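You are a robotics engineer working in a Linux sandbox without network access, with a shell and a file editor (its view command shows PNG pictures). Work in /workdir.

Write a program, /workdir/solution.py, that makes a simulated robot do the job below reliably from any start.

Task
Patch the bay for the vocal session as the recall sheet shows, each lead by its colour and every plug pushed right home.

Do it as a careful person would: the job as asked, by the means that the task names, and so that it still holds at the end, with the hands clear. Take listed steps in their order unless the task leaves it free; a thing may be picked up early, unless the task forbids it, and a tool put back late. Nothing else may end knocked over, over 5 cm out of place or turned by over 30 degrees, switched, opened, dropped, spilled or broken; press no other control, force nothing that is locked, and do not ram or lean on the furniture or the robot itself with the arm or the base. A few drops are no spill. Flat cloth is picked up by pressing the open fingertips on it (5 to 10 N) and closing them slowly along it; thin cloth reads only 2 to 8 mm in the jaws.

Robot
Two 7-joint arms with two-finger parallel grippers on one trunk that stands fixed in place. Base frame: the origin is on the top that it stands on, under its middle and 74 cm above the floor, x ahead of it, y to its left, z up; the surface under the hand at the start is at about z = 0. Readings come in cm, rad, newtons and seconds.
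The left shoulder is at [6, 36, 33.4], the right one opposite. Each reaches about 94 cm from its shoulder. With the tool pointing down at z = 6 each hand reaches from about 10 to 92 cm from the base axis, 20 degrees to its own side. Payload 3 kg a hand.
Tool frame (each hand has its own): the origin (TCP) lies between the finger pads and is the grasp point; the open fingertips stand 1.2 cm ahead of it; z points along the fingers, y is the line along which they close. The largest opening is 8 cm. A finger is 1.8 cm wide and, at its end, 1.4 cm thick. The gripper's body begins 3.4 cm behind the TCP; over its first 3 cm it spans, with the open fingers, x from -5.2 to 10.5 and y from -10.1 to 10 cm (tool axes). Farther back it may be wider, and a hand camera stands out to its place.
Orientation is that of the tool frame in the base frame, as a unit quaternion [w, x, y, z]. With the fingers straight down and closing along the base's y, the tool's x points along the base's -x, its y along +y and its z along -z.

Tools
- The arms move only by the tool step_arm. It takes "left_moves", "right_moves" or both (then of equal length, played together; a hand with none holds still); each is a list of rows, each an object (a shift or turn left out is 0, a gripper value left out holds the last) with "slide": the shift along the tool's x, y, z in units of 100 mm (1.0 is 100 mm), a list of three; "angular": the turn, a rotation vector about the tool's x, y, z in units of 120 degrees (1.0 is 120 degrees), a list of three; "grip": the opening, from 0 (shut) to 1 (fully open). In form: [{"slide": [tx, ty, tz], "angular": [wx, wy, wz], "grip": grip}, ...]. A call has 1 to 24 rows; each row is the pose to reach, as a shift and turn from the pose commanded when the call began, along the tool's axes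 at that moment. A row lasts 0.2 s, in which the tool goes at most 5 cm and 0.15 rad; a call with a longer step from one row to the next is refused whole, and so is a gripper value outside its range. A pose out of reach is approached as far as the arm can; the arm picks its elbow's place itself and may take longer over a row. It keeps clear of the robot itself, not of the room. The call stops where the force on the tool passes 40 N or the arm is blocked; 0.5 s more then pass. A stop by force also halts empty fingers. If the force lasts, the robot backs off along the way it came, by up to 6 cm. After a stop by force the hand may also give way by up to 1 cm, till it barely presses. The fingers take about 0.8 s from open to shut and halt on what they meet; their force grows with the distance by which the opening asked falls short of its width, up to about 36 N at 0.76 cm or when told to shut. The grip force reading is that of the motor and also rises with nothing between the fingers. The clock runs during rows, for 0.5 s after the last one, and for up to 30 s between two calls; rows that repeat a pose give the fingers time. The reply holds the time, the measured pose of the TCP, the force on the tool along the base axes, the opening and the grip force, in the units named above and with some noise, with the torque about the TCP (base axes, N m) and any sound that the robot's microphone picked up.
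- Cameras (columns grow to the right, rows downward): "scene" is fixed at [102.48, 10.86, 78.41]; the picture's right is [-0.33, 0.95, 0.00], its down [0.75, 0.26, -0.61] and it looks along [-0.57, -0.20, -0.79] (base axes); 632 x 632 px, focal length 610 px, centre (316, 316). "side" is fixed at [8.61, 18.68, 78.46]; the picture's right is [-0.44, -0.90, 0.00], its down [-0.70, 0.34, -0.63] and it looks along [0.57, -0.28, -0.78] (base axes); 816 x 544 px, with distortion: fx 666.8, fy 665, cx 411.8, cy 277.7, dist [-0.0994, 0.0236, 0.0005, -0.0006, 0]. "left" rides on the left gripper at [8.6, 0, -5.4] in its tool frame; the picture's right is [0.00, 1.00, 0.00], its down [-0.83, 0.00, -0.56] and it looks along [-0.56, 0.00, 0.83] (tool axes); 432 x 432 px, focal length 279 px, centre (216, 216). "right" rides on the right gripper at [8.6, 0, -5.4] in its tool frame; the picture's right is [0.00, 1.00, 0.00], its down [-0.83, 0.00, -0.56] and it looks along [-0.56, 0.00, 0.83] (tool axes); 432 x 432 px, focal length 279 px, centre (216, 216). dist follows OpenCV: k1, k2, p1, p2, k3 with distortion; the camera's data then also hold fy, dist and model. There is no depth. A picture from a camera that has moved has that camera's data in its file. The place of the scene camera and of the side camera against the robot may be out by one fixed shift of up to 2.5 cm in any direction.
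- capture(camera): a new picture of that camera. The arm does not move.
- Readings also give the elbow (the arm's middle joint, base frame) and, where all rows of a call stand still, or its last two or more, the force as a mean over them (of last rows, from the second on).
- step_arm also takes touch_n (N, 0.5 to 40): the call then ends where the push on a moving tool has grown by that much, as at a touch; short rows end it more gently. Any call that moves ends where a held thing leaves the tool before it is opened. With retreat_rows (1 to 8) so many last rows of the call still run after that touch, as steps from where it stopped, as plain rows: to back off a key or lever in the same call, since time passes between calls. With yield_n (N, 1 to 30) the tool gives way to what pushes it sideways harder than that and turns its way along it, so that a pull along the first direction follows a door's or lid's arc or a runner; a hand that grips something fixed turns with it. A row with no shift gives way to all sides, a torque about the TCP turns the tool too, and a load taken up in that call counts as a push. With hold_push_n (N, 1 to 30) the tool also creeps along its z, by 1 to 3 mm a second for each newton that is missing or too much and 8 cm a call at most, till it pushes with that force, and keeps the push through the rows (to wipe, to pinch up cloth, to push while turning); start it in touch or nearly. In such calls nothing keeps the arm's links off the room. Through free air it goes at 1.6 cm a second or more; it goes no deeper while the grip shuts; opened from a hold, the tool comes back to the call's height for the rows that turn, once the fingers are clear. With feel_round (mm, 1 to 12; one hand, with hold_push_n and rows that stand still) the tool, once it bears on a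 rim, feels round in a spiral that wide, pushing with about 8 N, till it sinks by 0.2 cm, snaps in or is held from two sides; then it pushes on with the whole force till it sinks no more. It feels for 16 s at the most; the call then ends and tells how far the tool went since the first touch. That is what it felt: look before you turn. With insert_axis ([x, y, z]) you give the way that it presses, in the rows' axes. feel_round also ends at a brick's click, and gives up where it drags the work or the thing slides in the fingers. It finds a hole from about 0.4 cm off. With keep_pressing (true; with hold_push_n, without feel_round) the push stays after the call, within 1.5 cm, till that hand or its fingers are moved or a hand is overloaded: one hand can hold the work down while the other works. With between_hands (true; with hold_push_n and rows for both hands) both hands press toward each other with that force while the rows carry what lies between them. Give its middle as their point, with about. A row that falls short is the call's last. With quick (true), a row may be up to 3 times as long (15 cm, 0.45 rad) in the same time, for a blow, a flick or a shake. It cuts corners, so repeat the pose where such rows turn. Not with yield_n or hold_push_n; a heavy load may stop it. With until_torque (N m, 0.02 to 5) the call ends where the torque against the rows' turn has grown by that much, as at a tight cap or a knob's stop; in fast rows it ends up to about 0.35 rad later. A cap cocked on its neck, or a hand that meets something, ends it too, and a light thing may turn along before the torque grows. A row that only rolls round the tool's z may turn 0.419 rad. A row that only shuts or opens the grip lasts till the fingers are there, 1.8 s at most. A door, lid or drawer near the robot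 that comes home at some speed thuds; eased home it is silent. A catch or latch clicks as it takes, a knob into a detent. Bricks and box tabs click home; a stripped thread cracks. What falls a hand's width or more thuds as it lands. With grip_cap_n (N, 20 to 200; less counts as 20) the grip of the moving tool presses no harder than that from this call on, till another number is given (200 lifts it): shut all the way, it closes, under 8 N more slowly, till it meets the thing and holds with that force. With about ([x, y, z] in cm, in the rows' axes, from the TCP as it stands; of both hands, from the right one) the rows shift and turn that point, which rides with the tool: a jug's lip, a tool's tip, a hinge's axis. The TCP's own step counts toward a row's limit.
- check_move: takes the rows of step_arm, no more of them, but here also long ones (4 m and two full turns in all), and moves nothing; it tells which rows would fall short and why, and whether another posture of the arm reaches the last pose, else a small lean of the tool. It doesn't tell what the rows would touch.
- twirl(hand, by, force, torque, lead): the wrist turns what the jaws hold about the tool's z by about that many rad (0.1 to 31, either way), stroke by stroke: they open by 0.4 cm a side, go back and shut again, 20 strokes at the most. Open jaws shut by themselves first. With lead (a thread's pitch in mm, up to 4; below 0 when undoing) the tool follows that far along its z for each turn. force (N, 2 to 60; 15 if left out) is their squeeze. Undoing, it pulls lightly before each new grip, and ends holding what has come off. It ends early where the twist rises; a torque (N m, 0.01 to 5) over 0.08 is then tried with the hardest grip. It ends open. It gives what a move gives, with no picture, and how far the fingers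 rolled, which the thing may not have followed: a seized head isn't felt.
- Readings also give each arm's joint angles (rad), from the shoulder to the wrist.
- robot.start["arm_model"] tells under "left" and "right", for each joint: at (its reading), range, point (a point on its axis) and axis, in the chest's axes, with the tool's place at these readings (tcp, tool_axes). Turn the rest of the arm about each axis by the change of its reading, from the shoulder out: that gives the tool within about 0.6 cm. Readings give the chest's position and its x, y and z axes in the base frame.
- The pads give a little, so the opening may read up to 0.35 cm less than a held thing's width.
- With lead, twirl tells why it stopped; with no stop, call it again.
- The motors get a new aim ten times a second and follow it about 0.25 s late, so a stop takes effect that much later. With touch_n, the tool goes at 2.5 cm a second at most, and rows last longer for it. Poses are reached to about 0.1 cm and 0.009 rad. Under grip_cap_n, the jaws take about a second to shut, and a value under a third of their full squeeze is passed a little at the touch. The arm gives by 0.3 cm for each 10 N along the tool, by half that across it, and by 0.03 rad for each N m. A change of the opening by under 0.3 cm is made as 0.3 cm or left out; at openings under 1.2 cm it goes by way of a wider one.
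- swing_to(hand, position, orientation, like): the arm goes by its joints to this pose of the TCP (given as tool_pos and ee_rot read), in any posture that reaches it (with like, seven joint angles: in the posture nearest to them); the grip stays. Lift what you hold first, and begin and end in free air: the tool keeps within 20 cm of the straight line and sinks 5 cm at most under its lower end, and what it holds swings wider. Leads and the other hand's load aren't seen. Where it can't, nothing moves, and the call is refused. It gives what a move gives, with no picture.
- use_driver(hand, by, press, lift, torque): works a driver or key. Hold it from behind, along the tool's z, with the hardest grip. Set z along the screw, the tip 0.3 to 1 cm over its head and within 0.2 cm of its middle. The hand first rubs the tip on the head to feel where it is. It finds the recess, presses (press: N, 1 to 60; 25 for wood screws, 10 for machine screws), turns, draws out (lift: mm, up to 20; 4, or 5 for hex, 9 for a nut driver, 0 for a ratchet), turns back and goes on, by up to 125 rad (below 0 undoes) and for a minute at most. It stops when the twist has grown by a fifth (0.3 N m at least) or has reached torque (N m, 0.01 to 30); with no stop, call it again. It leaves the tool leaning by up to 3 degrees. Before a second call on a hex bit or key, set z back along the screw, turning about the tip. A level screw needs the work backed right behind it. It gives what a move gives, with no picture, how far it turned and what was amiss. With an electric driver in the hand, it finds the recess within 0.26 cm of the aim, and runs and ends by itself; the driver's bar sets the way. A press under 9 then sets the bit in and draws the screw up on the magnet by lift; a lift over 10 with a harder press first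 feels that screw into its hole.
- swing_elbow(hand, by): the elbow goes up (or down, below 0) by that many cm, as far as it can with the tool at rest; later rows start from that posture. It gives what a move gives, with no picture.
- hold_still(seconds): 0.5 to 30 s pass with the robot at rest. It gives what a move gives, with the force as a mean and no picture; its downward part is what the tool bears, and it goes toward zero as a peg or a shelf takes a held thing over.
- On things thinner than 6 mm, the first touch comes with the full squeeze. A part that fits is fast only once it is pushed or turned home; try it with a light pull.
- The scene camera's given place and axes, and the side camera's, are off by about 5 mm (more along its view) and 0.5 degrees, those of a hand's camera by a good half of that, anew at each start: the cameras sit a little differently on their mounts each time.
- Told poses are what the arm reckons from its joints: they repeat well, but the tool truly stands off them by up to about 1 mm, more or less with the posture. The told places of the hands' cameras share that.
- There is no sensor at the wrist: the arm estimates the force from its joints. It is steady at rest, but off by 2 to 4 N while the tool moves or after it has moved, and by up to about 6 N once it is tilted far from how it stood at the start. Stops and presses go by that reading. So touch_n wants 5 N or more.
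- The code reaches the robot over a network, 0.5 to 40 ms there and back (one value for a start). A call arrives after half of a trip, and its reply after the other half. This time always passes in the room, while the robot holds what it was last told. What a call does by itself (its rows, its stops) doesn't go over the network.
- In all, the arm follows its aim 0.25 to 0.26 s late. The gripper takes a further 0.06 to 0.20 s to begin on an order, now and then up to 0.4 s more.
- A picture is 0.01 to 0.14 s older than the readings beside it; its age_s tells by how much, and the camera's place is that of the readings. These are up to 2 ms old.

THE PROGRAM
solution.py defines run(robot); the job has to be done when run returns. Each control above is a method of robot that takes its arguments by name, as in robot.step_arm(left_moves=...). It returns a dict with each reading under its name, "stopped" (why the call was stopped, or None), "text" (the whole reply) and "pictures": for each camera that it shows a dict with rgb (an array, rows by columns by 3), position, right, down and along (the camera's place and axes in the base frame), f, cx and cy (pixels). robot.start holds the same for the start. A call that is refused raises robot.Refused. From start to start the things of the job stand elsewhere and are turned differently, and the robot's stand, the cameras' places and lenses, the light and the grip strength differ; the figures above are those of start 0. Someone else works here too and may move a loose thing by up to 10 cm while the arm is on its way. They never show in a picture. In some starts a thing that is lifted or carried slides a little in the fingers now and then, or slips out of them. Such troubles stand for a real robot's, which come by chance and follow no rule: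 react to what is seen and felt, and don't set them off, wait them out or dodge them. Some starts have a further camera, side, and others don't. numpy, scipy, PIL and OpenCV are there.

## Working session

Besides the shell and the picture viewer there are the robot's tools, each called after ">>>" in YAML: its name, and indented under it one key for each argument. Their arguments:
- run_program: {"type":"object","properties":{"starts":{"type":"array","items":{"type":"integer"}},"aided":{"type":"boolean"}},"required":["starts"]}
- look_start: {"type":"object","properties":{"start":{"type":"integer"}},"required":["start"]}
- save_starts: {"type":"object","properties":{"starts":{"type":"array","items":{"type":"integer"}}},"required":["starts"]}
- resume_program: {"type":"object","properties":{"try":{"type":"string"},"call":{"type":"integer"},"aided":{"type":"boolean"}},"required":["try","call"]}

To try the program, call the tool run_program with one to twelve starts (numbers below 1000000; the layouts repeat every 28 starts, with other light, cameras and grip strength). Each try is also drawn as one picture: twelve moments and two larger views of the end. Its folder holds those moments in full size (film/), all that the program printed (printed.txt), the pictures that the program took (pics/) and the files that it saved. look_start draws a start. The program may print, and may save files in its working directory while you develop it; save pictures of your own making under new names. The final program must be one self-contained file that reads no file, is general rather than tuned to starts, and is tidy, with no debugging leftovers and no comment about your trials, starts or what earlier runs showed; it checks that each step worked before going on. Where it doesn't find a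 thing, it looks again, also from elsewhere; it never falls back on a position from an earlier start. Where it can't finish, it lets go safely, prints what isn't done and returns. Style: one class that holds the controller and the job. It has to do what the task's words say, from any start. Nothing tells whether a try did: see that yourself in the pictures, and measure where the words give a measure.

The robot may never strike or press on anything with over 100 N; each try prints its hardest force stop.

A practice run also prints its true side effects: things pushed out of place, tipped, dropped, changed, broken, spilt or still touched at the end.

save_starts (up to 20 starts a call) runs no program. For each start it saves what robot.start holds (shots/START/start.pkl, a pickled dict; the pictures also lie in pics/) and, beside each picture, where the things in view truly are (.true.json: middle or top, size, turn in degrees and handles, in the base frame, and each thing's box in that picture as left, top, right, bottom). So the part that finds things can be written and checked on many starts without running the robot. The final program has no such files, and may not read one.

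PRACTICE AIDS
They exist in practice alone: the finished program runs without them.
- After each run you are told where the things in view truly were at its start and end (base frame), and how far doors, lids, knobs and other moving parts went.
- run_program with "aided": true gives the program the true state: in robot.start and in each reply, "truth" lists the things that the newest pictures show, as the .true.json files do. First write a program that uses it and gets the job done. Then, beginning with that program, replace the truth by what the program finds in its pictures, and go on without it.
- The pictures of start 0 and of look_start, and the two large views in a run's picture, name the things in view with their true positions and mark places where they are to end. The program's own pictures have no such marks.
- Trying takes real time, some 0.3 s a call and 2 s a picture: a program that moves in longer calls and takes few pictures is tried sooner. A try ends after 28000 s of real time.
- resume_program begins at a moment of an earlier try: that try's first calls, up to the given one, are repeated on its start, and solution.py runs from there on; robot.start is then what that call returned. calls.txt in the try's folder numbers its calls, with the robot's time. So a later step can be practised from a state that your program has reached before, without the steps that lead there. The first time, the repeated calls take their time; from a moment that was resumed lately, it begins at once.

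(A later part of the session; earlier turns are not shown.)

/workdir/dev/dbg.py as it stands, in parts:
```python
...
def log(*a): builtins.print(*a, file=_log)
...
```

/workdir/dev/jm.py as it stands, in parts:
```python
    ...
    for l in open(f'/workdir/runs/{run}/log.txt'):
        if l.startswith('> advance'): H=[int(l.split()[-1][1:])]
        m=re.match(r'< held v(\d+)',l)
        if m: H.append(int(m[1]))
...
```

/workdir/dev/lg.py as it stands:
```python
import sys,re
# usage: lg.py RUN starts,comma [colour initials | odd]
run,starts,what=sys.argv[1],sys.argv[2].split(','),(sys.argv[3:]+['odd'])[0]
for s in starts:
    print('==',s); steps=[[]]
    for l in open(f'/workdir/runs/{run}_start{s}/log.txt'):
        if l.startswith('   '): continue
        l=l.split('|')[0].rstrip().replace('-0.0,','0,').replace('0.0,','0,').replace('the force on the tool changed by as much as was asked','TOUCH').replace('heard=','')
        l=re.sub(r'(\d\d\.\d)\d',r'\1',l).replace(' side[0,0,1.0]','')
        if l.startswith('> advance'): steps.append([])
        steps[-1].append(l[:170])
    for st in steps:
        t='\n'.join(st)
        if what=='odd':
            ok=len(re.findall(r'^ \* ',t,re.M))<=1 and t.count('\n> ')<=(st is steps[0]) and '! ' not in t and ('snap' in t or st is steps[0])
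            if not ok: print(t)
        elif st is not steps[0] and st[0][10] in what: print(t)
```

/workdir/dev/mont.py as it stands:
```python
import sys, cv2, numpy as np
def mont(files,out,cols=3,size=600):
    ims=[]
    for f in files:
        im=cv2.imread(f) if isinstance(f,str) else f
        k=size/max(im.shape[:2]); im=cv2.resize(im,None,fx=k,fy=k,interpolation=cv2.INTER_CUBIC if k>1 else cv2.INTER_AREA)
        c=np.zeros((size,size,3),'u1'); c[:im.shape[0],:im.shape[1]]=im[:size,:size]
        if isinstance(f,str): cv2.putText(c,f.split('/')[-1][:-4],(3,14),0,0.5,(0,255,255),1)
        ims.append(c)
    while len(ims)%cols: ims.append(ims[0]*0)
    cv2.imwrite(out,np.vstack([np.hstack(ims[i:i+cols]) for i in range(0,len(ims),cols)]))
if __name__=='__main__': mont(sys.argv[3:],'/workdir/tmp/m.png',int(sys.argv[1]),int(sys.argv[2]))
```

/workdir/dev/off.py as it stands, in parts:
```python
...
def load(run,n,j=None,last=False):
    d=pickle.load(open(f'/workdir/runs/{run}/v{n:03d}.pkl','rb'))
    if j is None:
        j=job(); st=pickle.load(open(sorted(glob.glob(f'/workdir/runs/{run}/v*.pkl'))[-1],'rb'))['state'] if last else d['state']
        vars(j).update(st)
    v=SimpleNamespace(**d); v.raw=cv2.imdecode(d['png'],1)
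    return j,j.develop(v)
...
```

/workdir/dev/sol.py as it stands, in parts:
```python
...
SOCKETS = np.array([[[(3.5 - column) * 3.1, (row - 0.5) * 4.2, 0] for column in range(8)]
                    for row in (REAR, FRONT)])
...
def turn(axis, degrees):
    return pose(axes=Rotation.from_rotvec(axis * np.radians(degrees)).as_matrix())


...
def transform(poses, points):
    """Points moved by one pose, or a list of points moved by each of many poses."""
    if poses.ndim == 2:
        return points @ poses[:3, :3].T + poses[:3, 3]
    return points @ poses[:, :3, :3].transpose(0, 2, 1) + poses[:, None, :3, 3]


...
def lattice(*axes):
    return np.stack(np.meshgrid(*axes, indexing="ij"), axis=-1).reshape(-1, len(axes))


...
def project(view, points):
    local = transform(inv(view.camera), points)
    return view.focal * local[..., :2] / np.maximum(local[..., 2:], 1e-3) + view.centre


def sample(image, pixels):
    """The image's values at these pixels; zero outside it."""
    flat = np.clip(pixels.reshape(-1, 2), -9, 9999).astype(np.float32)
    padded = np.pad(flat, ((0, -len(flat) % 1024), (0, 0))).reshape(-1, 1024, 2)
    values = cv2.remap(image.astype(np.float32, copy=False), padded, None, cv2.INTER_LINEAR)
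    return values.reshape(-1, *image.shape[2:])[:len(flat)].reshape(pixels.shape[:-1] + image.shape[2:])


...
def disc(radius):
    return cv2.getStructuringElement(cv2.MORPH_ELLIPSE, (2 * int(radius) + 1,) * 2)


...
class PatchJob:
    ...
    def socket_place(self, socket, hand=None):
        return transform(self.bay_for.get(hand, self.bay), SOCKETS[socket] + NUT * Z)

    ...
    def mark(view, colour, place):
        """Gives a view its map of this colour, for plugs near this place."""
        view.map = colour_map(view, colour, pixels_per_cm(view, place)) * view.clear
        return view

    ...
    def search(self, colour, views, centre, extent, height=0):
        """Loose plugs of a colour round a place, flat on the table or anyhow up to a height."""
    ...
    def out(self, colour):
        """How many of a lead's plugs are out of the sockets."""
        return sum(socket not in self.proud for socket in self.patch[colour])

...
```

View /workdir/tmp/m.png

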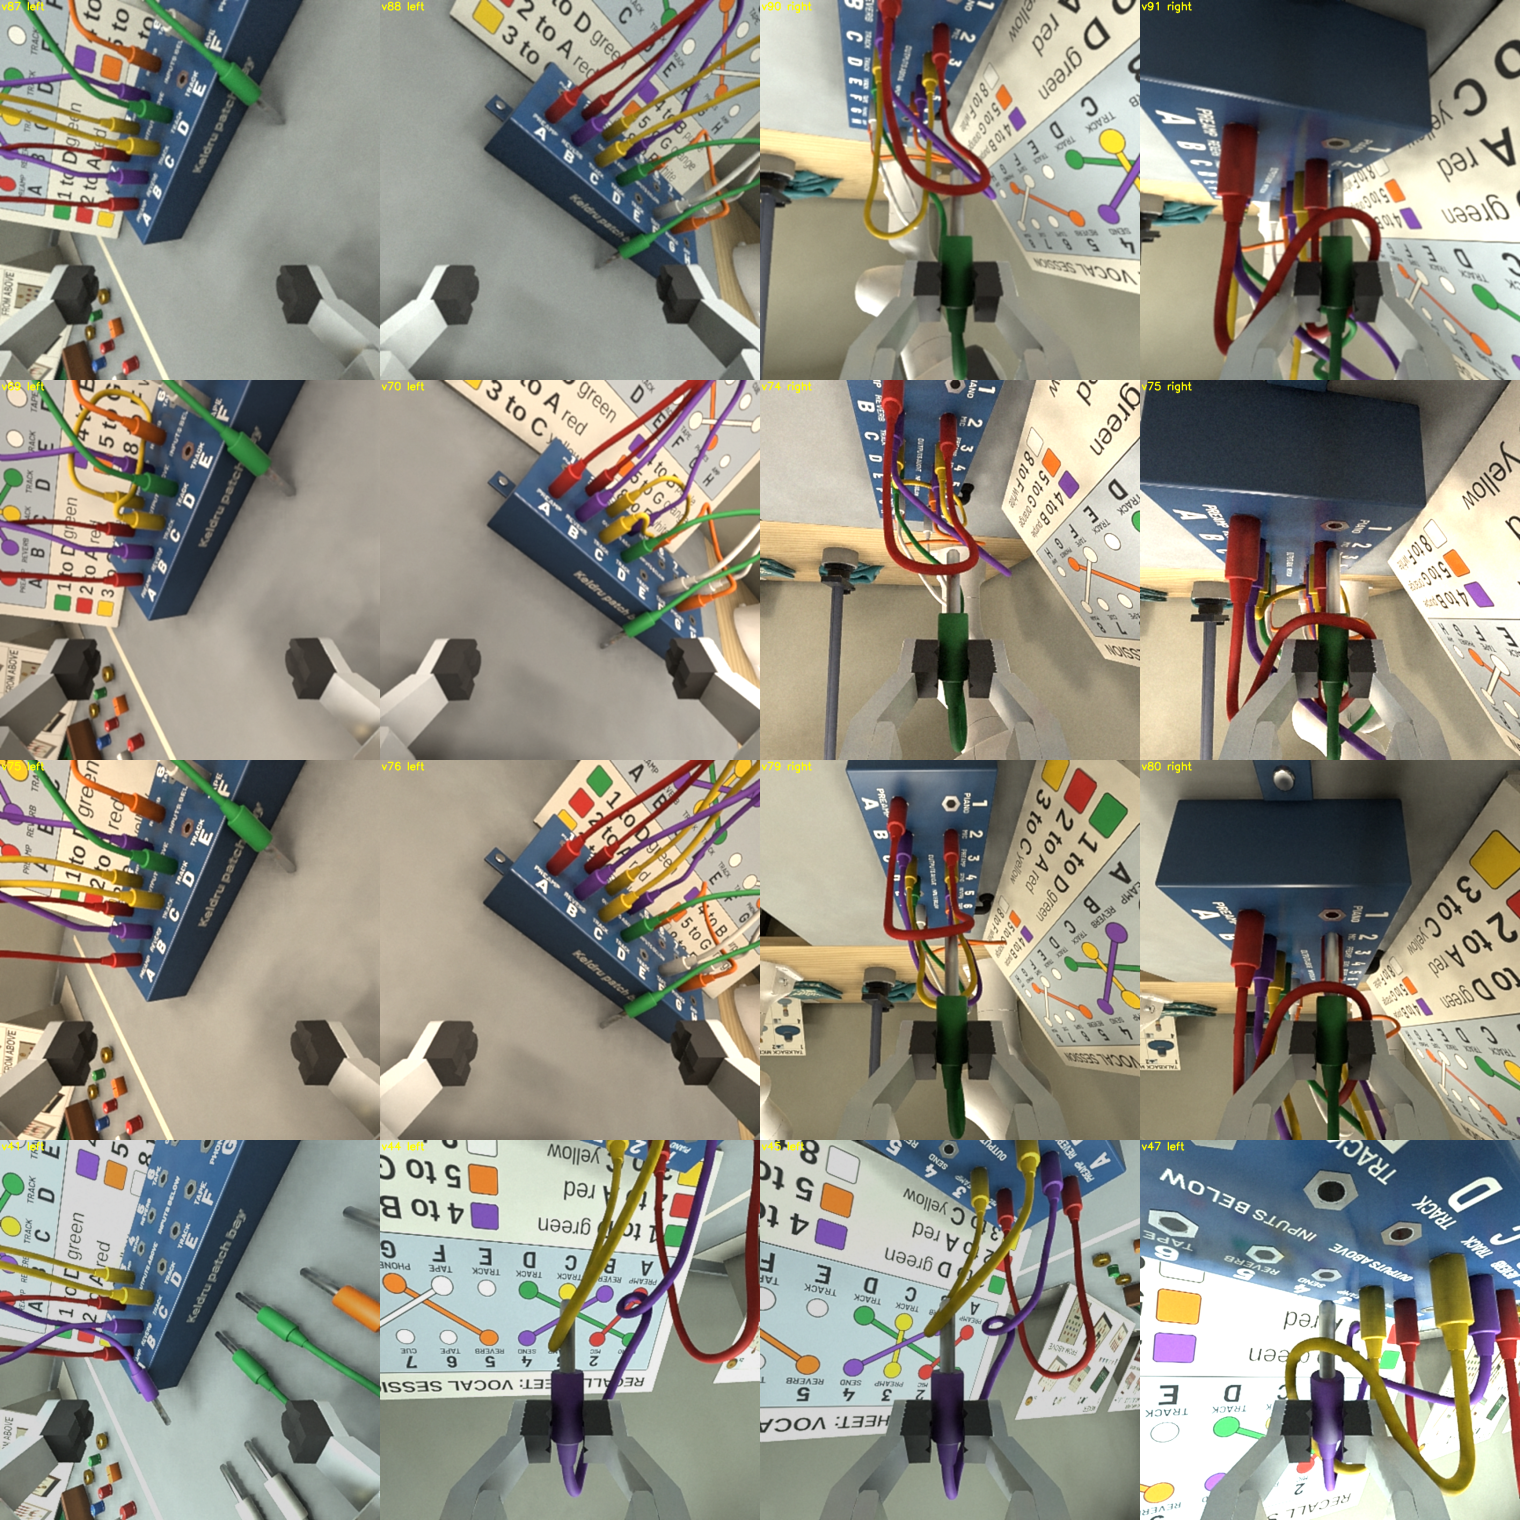

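```bash
cd /workdir/dev; cat > cm.py <<'E'
from off import *
import re
def cases(pat):
    for p in sorted(glob.glob(f'/workdir/runs/{pat}/log.txt')):
        run=p.split('/')[-2]; done=set()
        for l in open(p):
            if l.startswith('> advance'): v0=int(l.split()[-1][1:]); col=l.split()[2]; H=[]
            m=re.match(r'< reach .*\((\d), (\d)\)',l)
            if m: sock=(int(m[1]),int(m[2]))
            m=re.match(r'< held v(\d+)',l)
            if m: H.append(int(m[1]))
            if l.startswith('< carry S') and sock[0]==0 and col in sys.argv[2] and col not in done:
                done.add(col); yield run,col,sock,list(range(v0,H[0]-1)),H[0],int(re.search(r'h(-?\d+)',l)[1])
ims=[]
for run,col,sock,V,h,heading in cases(sys.argv[1]):
    if len(V)<2: continue
    j,_=load(run,V[0]); views=[load(run,n,j)[1] for n in V[:3]]
    c=SOCKETS[sock]; g=np.arange(-7,7.01,.2); hs=np.arange(1,17,.2)
    P=transform(j.bay,lattice(c[0]+g,c[1]+g,hs)); im=np.zeros((len(g),len(g),3),'u1')
    for o in j.patch:
        if o in (col,'white') or j.out(o): continue
        occ=np.min([sample(j.mark(v,o,j.socket_place(sock)).map,project(v,P)) for v in views],axis=0).reshape(len(g),len(g),-1)>.6
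        low=hs[occ.argmax(2)]; m=occ.any(2)
        im[m]=cv2.applyColorMap((low*15).astype('u1'),cv2.COLORMAP_JET)[m]
    im=cv2.resize(np.ascontiguousarray(im.transpose(1,0,2)[:,::-1]),None,fx=4,fy=4,interpolation=0)
    f=lambda p:(int(142-20*(p[0]-c[0])),int(142+20*(p[1]-c[1])))
    for s in SOCKETS.reshape(-1,3): cv2.circle(im,f(s),14,(255,255,255) if (s==c).all() else (90,90,90),1)
    cv2.line(im,f(c),f(c+5*turn(Z,heading)[:3,1]),(255,255,255),1)
    cv2.putText(im,run[1:4]+run[9:]+' '+col[0]+str(len(views)),(3,275),0,.6,(0,255,255),1); ims.append(im)
mont(ims,'/workdir/tmp/m.png',6,260)
E
python3 cm.py '02[67]_*' purple
```

```text
(no output)
```

View /workdir/tmp/m.png

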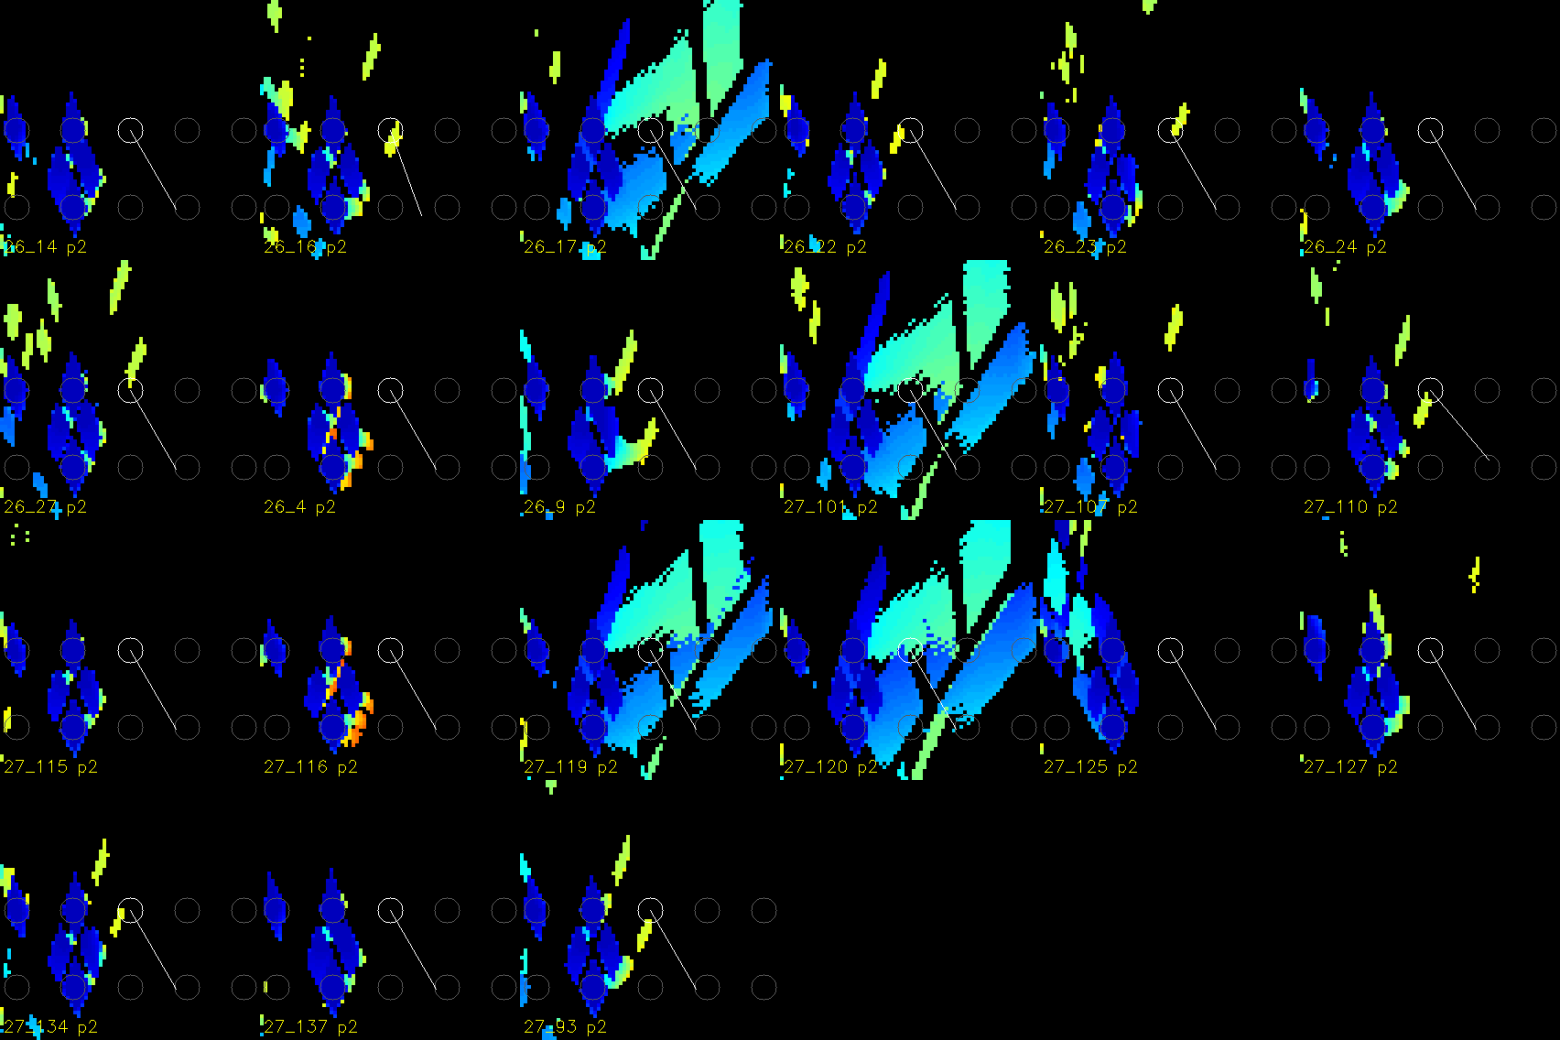

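```bash
cd /workdir/dev; python3 - <<'E'
s=open('cm.py').read()
s=s.replace("for n in V[:3]]","for n in V[:2]+[h,V[0]-1,V[0]-2]]").replace("sample(j.mark(v,o,j.socket_place(sock)).map,project(v,P))","1-sample((1-cv2.dilate(j.mark(v,o,j.socket_place(sock)).map,disc(2)))*v.clear,project(v,P))")
s=s.replace("    if len(V)<2: continue","    if len(V)<2 or len(sys.argv)>3 and run[9:] not in sys.argv[3].split(','): continue").replace("6,260","5,300")
open('cm.py','w').write(s)
E
python3 cm.py '02[67]_*' purple 17,101,119,120,110
```

```text
(no output)
```

View /workdir/tmp/m.png

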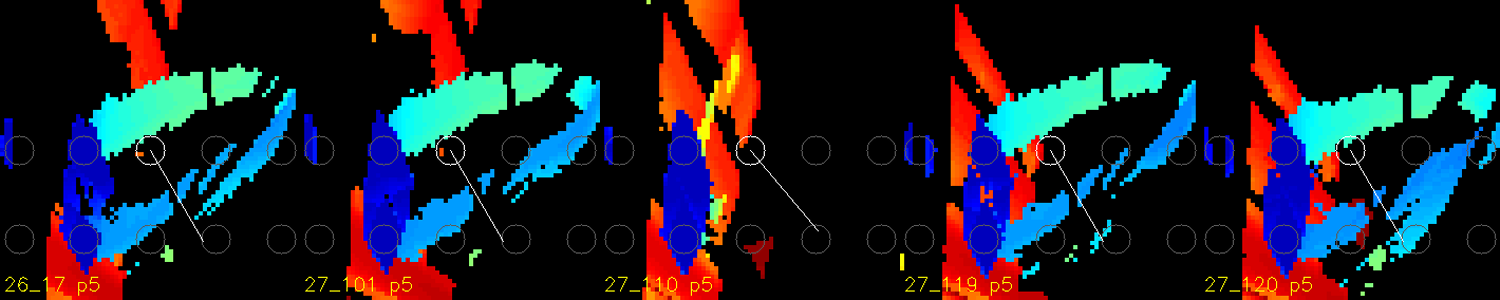

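```bash
cd /workdir/dev; sed -i 's/hs=np.arange(1,17,.2)/hs=np.arange(4.2,13,.2)/; s/5,300/6,250/' cm.py; python3 cm.py '02[67]_*' green,orange 9,93,125,120,119,107,16,27,24
```

```text
(no output)
```

View /workdir/tmp/m.png

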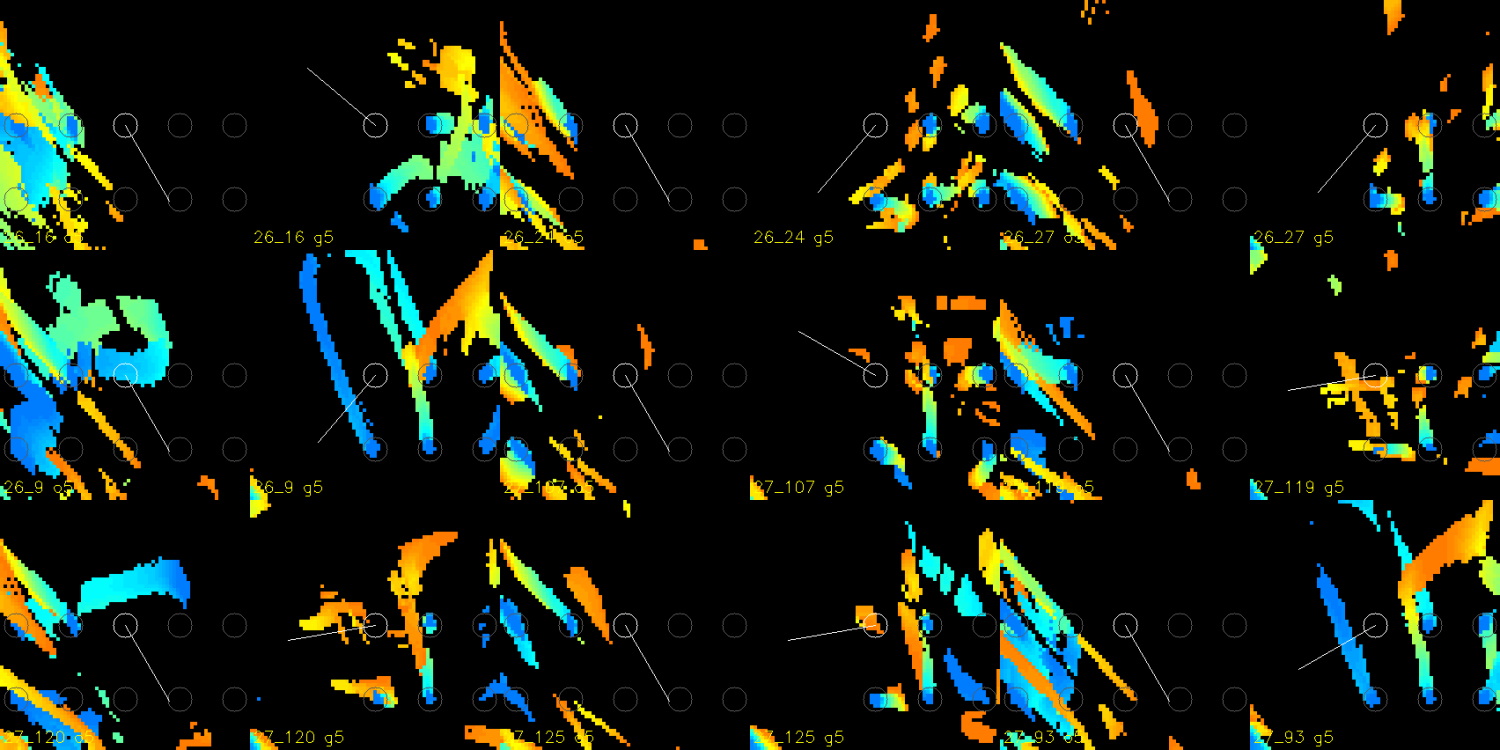

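```bash
cd /workdir/dev; python3 lg.py 027 110 p | grep -v look_at | cut -c1-150 | sed -n 10,40p; python3 lg.py 027 127 p | grep -v look_at | cut -c1-150 | tail -24;  python3 lg.py 027 101 g | grep -v look_at | cut -c1-150 | sed -n 10,42p
```

```text
< held v39 p44(1.00,0.00,2.19) -> p43(1.01,-0.06,2.25) TRUE 63.3,-7.5,12.1/20 59.7,-6.9,16.5/0
< held v40 p43(1.01,-0.06,2.25) -> p45(1.04,-0.04,2.20) TRUE 62.1,-16.4,6.5/44 59.8,-18.8,9.7/1
< carry S(h0 c4)
 * #230 st l (59.8,-18.0,8.45) F3 w1.25 sank (0.00,0.01,-0.74)
 * #232 st l (59.7,-18.1,7.22) F2 w1.25 sank (-0.08,-0.06,-1.20) snap
< insert True
> advance purple #234 v41
< find ([[64.0,-13.7,4.73],[-0.59,-0.67,0.46]]) TRUE 63.9,-14.0,4.9/64 59.7,-18.9,5.4/1
< reach G(l s51 c23/6 at[64.1,-13.8,4.7] side[0.1,0.5,0.9]) (0, 3)
< held v44 p51(1.21,-0.00,2.27) -> p41(0.78,-0.04,2.47) TRUE 52.6,-20.5,21.6/6 59.7,-18.9,5.4/1
< held v45 p41(0.78,-0.04,2.47) -> p42(0.91,-0.04,2.51) TRUE 51.6,-20.7,21.5/17 59.7,-18.9,5.4/1
< held v46 p42(0.91,-0.04,2.51) -> p44(0.96,-0.05,2.46) TRUE 53.2,-22.7,9.8/15 59.7,-18.9,5.4/1
< carry S(h40 c2)
 * #265 st l (52.9,-22.2,9.87) F8 w1.22  (0.09,0.01,-0.41)
< held v47 p44(0.96,-0.05,2.46) -> p59(1.31,-0.04,1.97) TRUE 53.1,-22.5,10.1/28 59.7,-18.9,5.4/1
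< held v48 p59(1.31,-0.04,1.97) -> p61(1.32,-0.04,1.91) TRUE 53.5,-23.1,10.9/16 59.7,-18.9,5.4/1
< held v49 p61(1.32,-0.04,1.91) -> p61(1.34,-0.05,1.93) TRUE 53.6,-23.1,12.4/15 59.7,-18.9,5.4/1
< held v50 p61(1.34,-0.05,1.93) -> p61(1.35,-0.05,1.93) TRUE 53.7,-23.3,13.4/14 59.7,-18.9,5.4/1
< held v51 p61(1.35,-0.05,1.93) -> p63(1.37,-0.05,1.86) TRUE 53.7,-23.3,14.3/14 59.7,-18.9,5.4/1
< held v52 p63(1.37,-0.05,1.86) -> p63(1.37,-0.04,1.88) TRUE 53.9,-23.5,15.2/13 59.7,-18.9,5.4/1
< held v53 p63(1.37,-0.04,1.88) -> p63(1.38,-0.05,1.89) TRUE 53.7,-23.3,16.1/14 59.7,-18.9,5.4/1
< held v54 p63(1.38,-0.05,1.89) -> p63(1.35,-0.05,1.89) TRUE 53.8,-23.3,16.9/13 59.7,-18.9,5.4/1
< held v55 p63(1.35,-0.05,1.89) -> p63(1.34,-0.05,1.93) TRUE 54.1,-23.7,16.9/13 59.7,-18.9,5.4/1
< insert False
!  advance failed: the plug could not be set in as it was held
> recover  #316 v56
< inspect v62 2:0.00 3:0.00 A:0.00 B:0.00 C:0.00 TRUE off:
> advance purple #344 v63
< find ([[42.0,-2.64,1.49],[0.81,-0.4,0.43]]) TRUE 42.4,-2.8,1.7/64 59.7,-18.9,5.4/1
< reach G(l s44 c6/0 at[42.1,-2.6,1.5] side[-0.4,0.1,0.9]) (0, 3)
< held v66 p44(1.08,-0.00,2.16) -> p44(1.02,-0.04,2.16) TRUE 52.2,-20.9,21.6/2 59.7,-18.9,5.4/0
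< carry S(h-5 c14 staged)
 * #204 st l (59.8,-18.2,9.41) F5 w1.30  (0.01,-0.15,-0.57)
< held v39 p61(1.32,-0.02,1.69) -> p35(0.58,0.04,2.37) TRUE 55.6,-14.0,3.1/25 59.7,-19.9,10.2/27
 * #209 st l (59.5,-18.2,10.0) F9 w1.30  (-0.11,0.17,-0.25)
< held v40 p35(0.58,0.04,2.37) -> p33(0.36,0.02,2.24) TRUE 55.6,-14.1,3.1/27 59.4,-19.0,10.5/3
 * #214 st l (60.0,-17.6,9.94) F7 w1.30  (0.12,-0.23,-0.16)
< held v41 p33(0.36,0.02,2.24) -> p37(0.41,0.04,2.04) TRUE 55.7,-14.1,3.0/29 59.7,-18.5,10.4/7
 * #219 st l (59.1,-18.8,9.71) F10 w1.30  (-0.33,0.09,-0.18)
< held v42 p37(0.41,0.04,2.04) -> p40(0.43,0.02,1.87) TRUE 55.7,-14.1,3.0/28 59.0,-19.4,10.4/8
 * #224 st l (60.0,-18.0,9.45) F6 w1.30  (0.20,-0.18,-0.28)
< held v43 p40(0.43,0.02,1.87) -> p46(0.61,0.01,1.68) TRUE 55.8,-14.2,3.1/24 59.8,-18.7,10.4/19
 * #229 st l (59.8,-18.9,8.87) F2 w1.30 sank (0.32,0.64,-0.61)
 * #231 st l (59.8,-18.1,7.77) F3 w1.30 sank (0.00,0.03,-0.60)
 * #235 st l (59.8,-18.2,7.14) F1 w1.32 sank (0.04,0.06,-1.26) snap
< insert True
> advance purple #237 v44
< find ([[58.1,-13.5,2.27],[-0.54,-0.44,0.72]]) TRUE 57.9,-13.7,2.5/44 59.7,-18.9,5.4/0
< reach G(l s44 c8/0 at[58.1,-13.5,2.3] side[0,0.9,0.5]) (0, 3)
< held v47 p44(0.95,-0.00,2.27) -> p44(0.97,0.01,2.29) TRUE 52.3,-20.8,21.6/1 59.7,-18.9,5.4/0
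< held v48 p44(0.97,0.01,2.29) -> p44(0.95,0.01,2.29) TRUE 53.6,-23.1,9.7/0 59.7,-18.9,5.4/0
< carry S(h30 c4)
 * #264 st l (53.1,-22.2,8.44) F1 w1.30 sank (-0.03,0.03,-0.69)
 * #266 st l (53.1,-22.3,7.28) F4 w1.30 sank (-0.01,-0.02,-1.17) snap
< insert True
 * #711 st l (53.3,-18.2,10.1) F4 w1.24 sank (-0.25,0.19,-0.33)
< held v113 p47(1.07,-0.03,2.19) -> p46(1.05,-0.03,2.23) TRUE 49.1,-13.9,2.9/32 53.5,-19.0,10.6/2
 * #716 st l (53.8,-17.5,10.2) F6 w1.30  (0.37,0.03,-0.10)
< held v114 p46(1.05,-0.03,2.23) -> p50(1.10,-0.02,2.04) TRUE 49.1,-13.8,2.9/34 53.9,-18.3,10.5/8
 * #721 st l (53.1,-19.0,10.1) F11 w1.27  (-0.33,0.11,-0.23)
< held v115 p50(1.10,-0.02,2.04) -> p51(1.10,-0.00,1.97) TRUE 49.0,-13.8,2.9/34 53.4,-19.7,10.5/2
 * #726 st l (53.4,-18.0,9.75) F5 w1.30 sank (-0.25,-0.08,-0.38)
< held v116 p51(1.10,-0.00,1.97) -> p52(1.14,-0.03,1.92) TRUE 49.1,-13.8,2.9/33 53.5,-18.9,10.4/1
 * #731 st l (53.3,-19.5,10.0) F8 w1.30  (-0.20,-0.08,-0.12)
< held v117 p52(1.14,-0.03,1.92) -> p44(0.90,0.02,2.14) TRUE 49.0,-13.9,3.0/30 53.3,-20.8,10.5/10
 * #736 st l (53.2,-17.4,10.1) F7 w1.30  (-0.33,-0.07,-0.09)
< held v118 p44(0.90,0.02,2.14) -> p44(0.88,0.03,2.12) TRUE 49.1,-13.8,2.9/33 53.1,-18.1,10.5/2
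 * #741 st l (53.5,-18.3,9.81) F4 w1.30 sank (0.10,0.21,-0.34)
< held v119 p44(0.88,0.03,2.12) -> p45(0.90,0.02,2.08) TRUE 49.1,-13.8,2.9/33 53.6,-19.0,10.4/3
 * #746 st l (53.1,-19.7,10.0) F8 w1.30  (-0.48,0.25,-0.04)
< held v120 p45(0.90,0.02,2.08) -> p46(0.91,-0.00,2.01) TRUE 49.1,-13.8,2.9/34 53.3,-20.2,10.4/3
< insert False
!  advance failed: the plug could not be set in as it was held
> recover  #757 v121
< inspect v127 2:0.00 3:0.00 4:0.30 5:0.00 8:0.00 A:0.00 B:0.00 C:0.00 F:0.00 G:0.00 TRUE off: p0.5
> advance green #785 v128
< find ([[55.6,-12.9,0.69],[0.52,0.85,0.0]],[[53.4,-10.5,0.69],[0.11,0.99,0.0]]) TRUE 55.8,-12.6,0.7/90 53.5,-10.1,0.7/88
< reach G(l s44 c9/0 at[53.5,-10.6,0.7]) (1, 3)
< held v131 p44(1.00,-0.00,2.19) -> p43(0.98,-0.03,2.25) TRUE 48.2,-7.5,4.2/9 53.5,-6.9,16.6/1
< held v132 p43(0.98,-0.03,2.25) -> p44(0.98,-0.02,2.24) TRUE 50.1,-13.8,2.8/37 53.5,-18.8,9.6/0
< carry S(h0 c2)
 * #814 st l (53.1,-18.1,9.36) F1 w1.30 sank (-0.40,-0.06,-0.49)
 * #816 st l (53.4,-18.1,7.28) F1 w1.30 sank (0.05,0.07,-1.98) snap
< insert True
> advance green #818 v133
< find ([[50.3,-13.4,2.27],[-0.49,-0.49,0.73]]) TRUE 50.1,-13.5,2.5/44 53.5,-18.9,5.4/0
< reach G(r s44 c5/0 at[50.3,-13.4,2.3] side[-0.2,0.9,0.5]) (0, 0)
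< held v136 p44(0.98,-0.00,2.18) -> p42(0.88,0.01,2.20) TRUE 65.1,-24.4,21.5/1 53.6,-18.9,5.4/0
```

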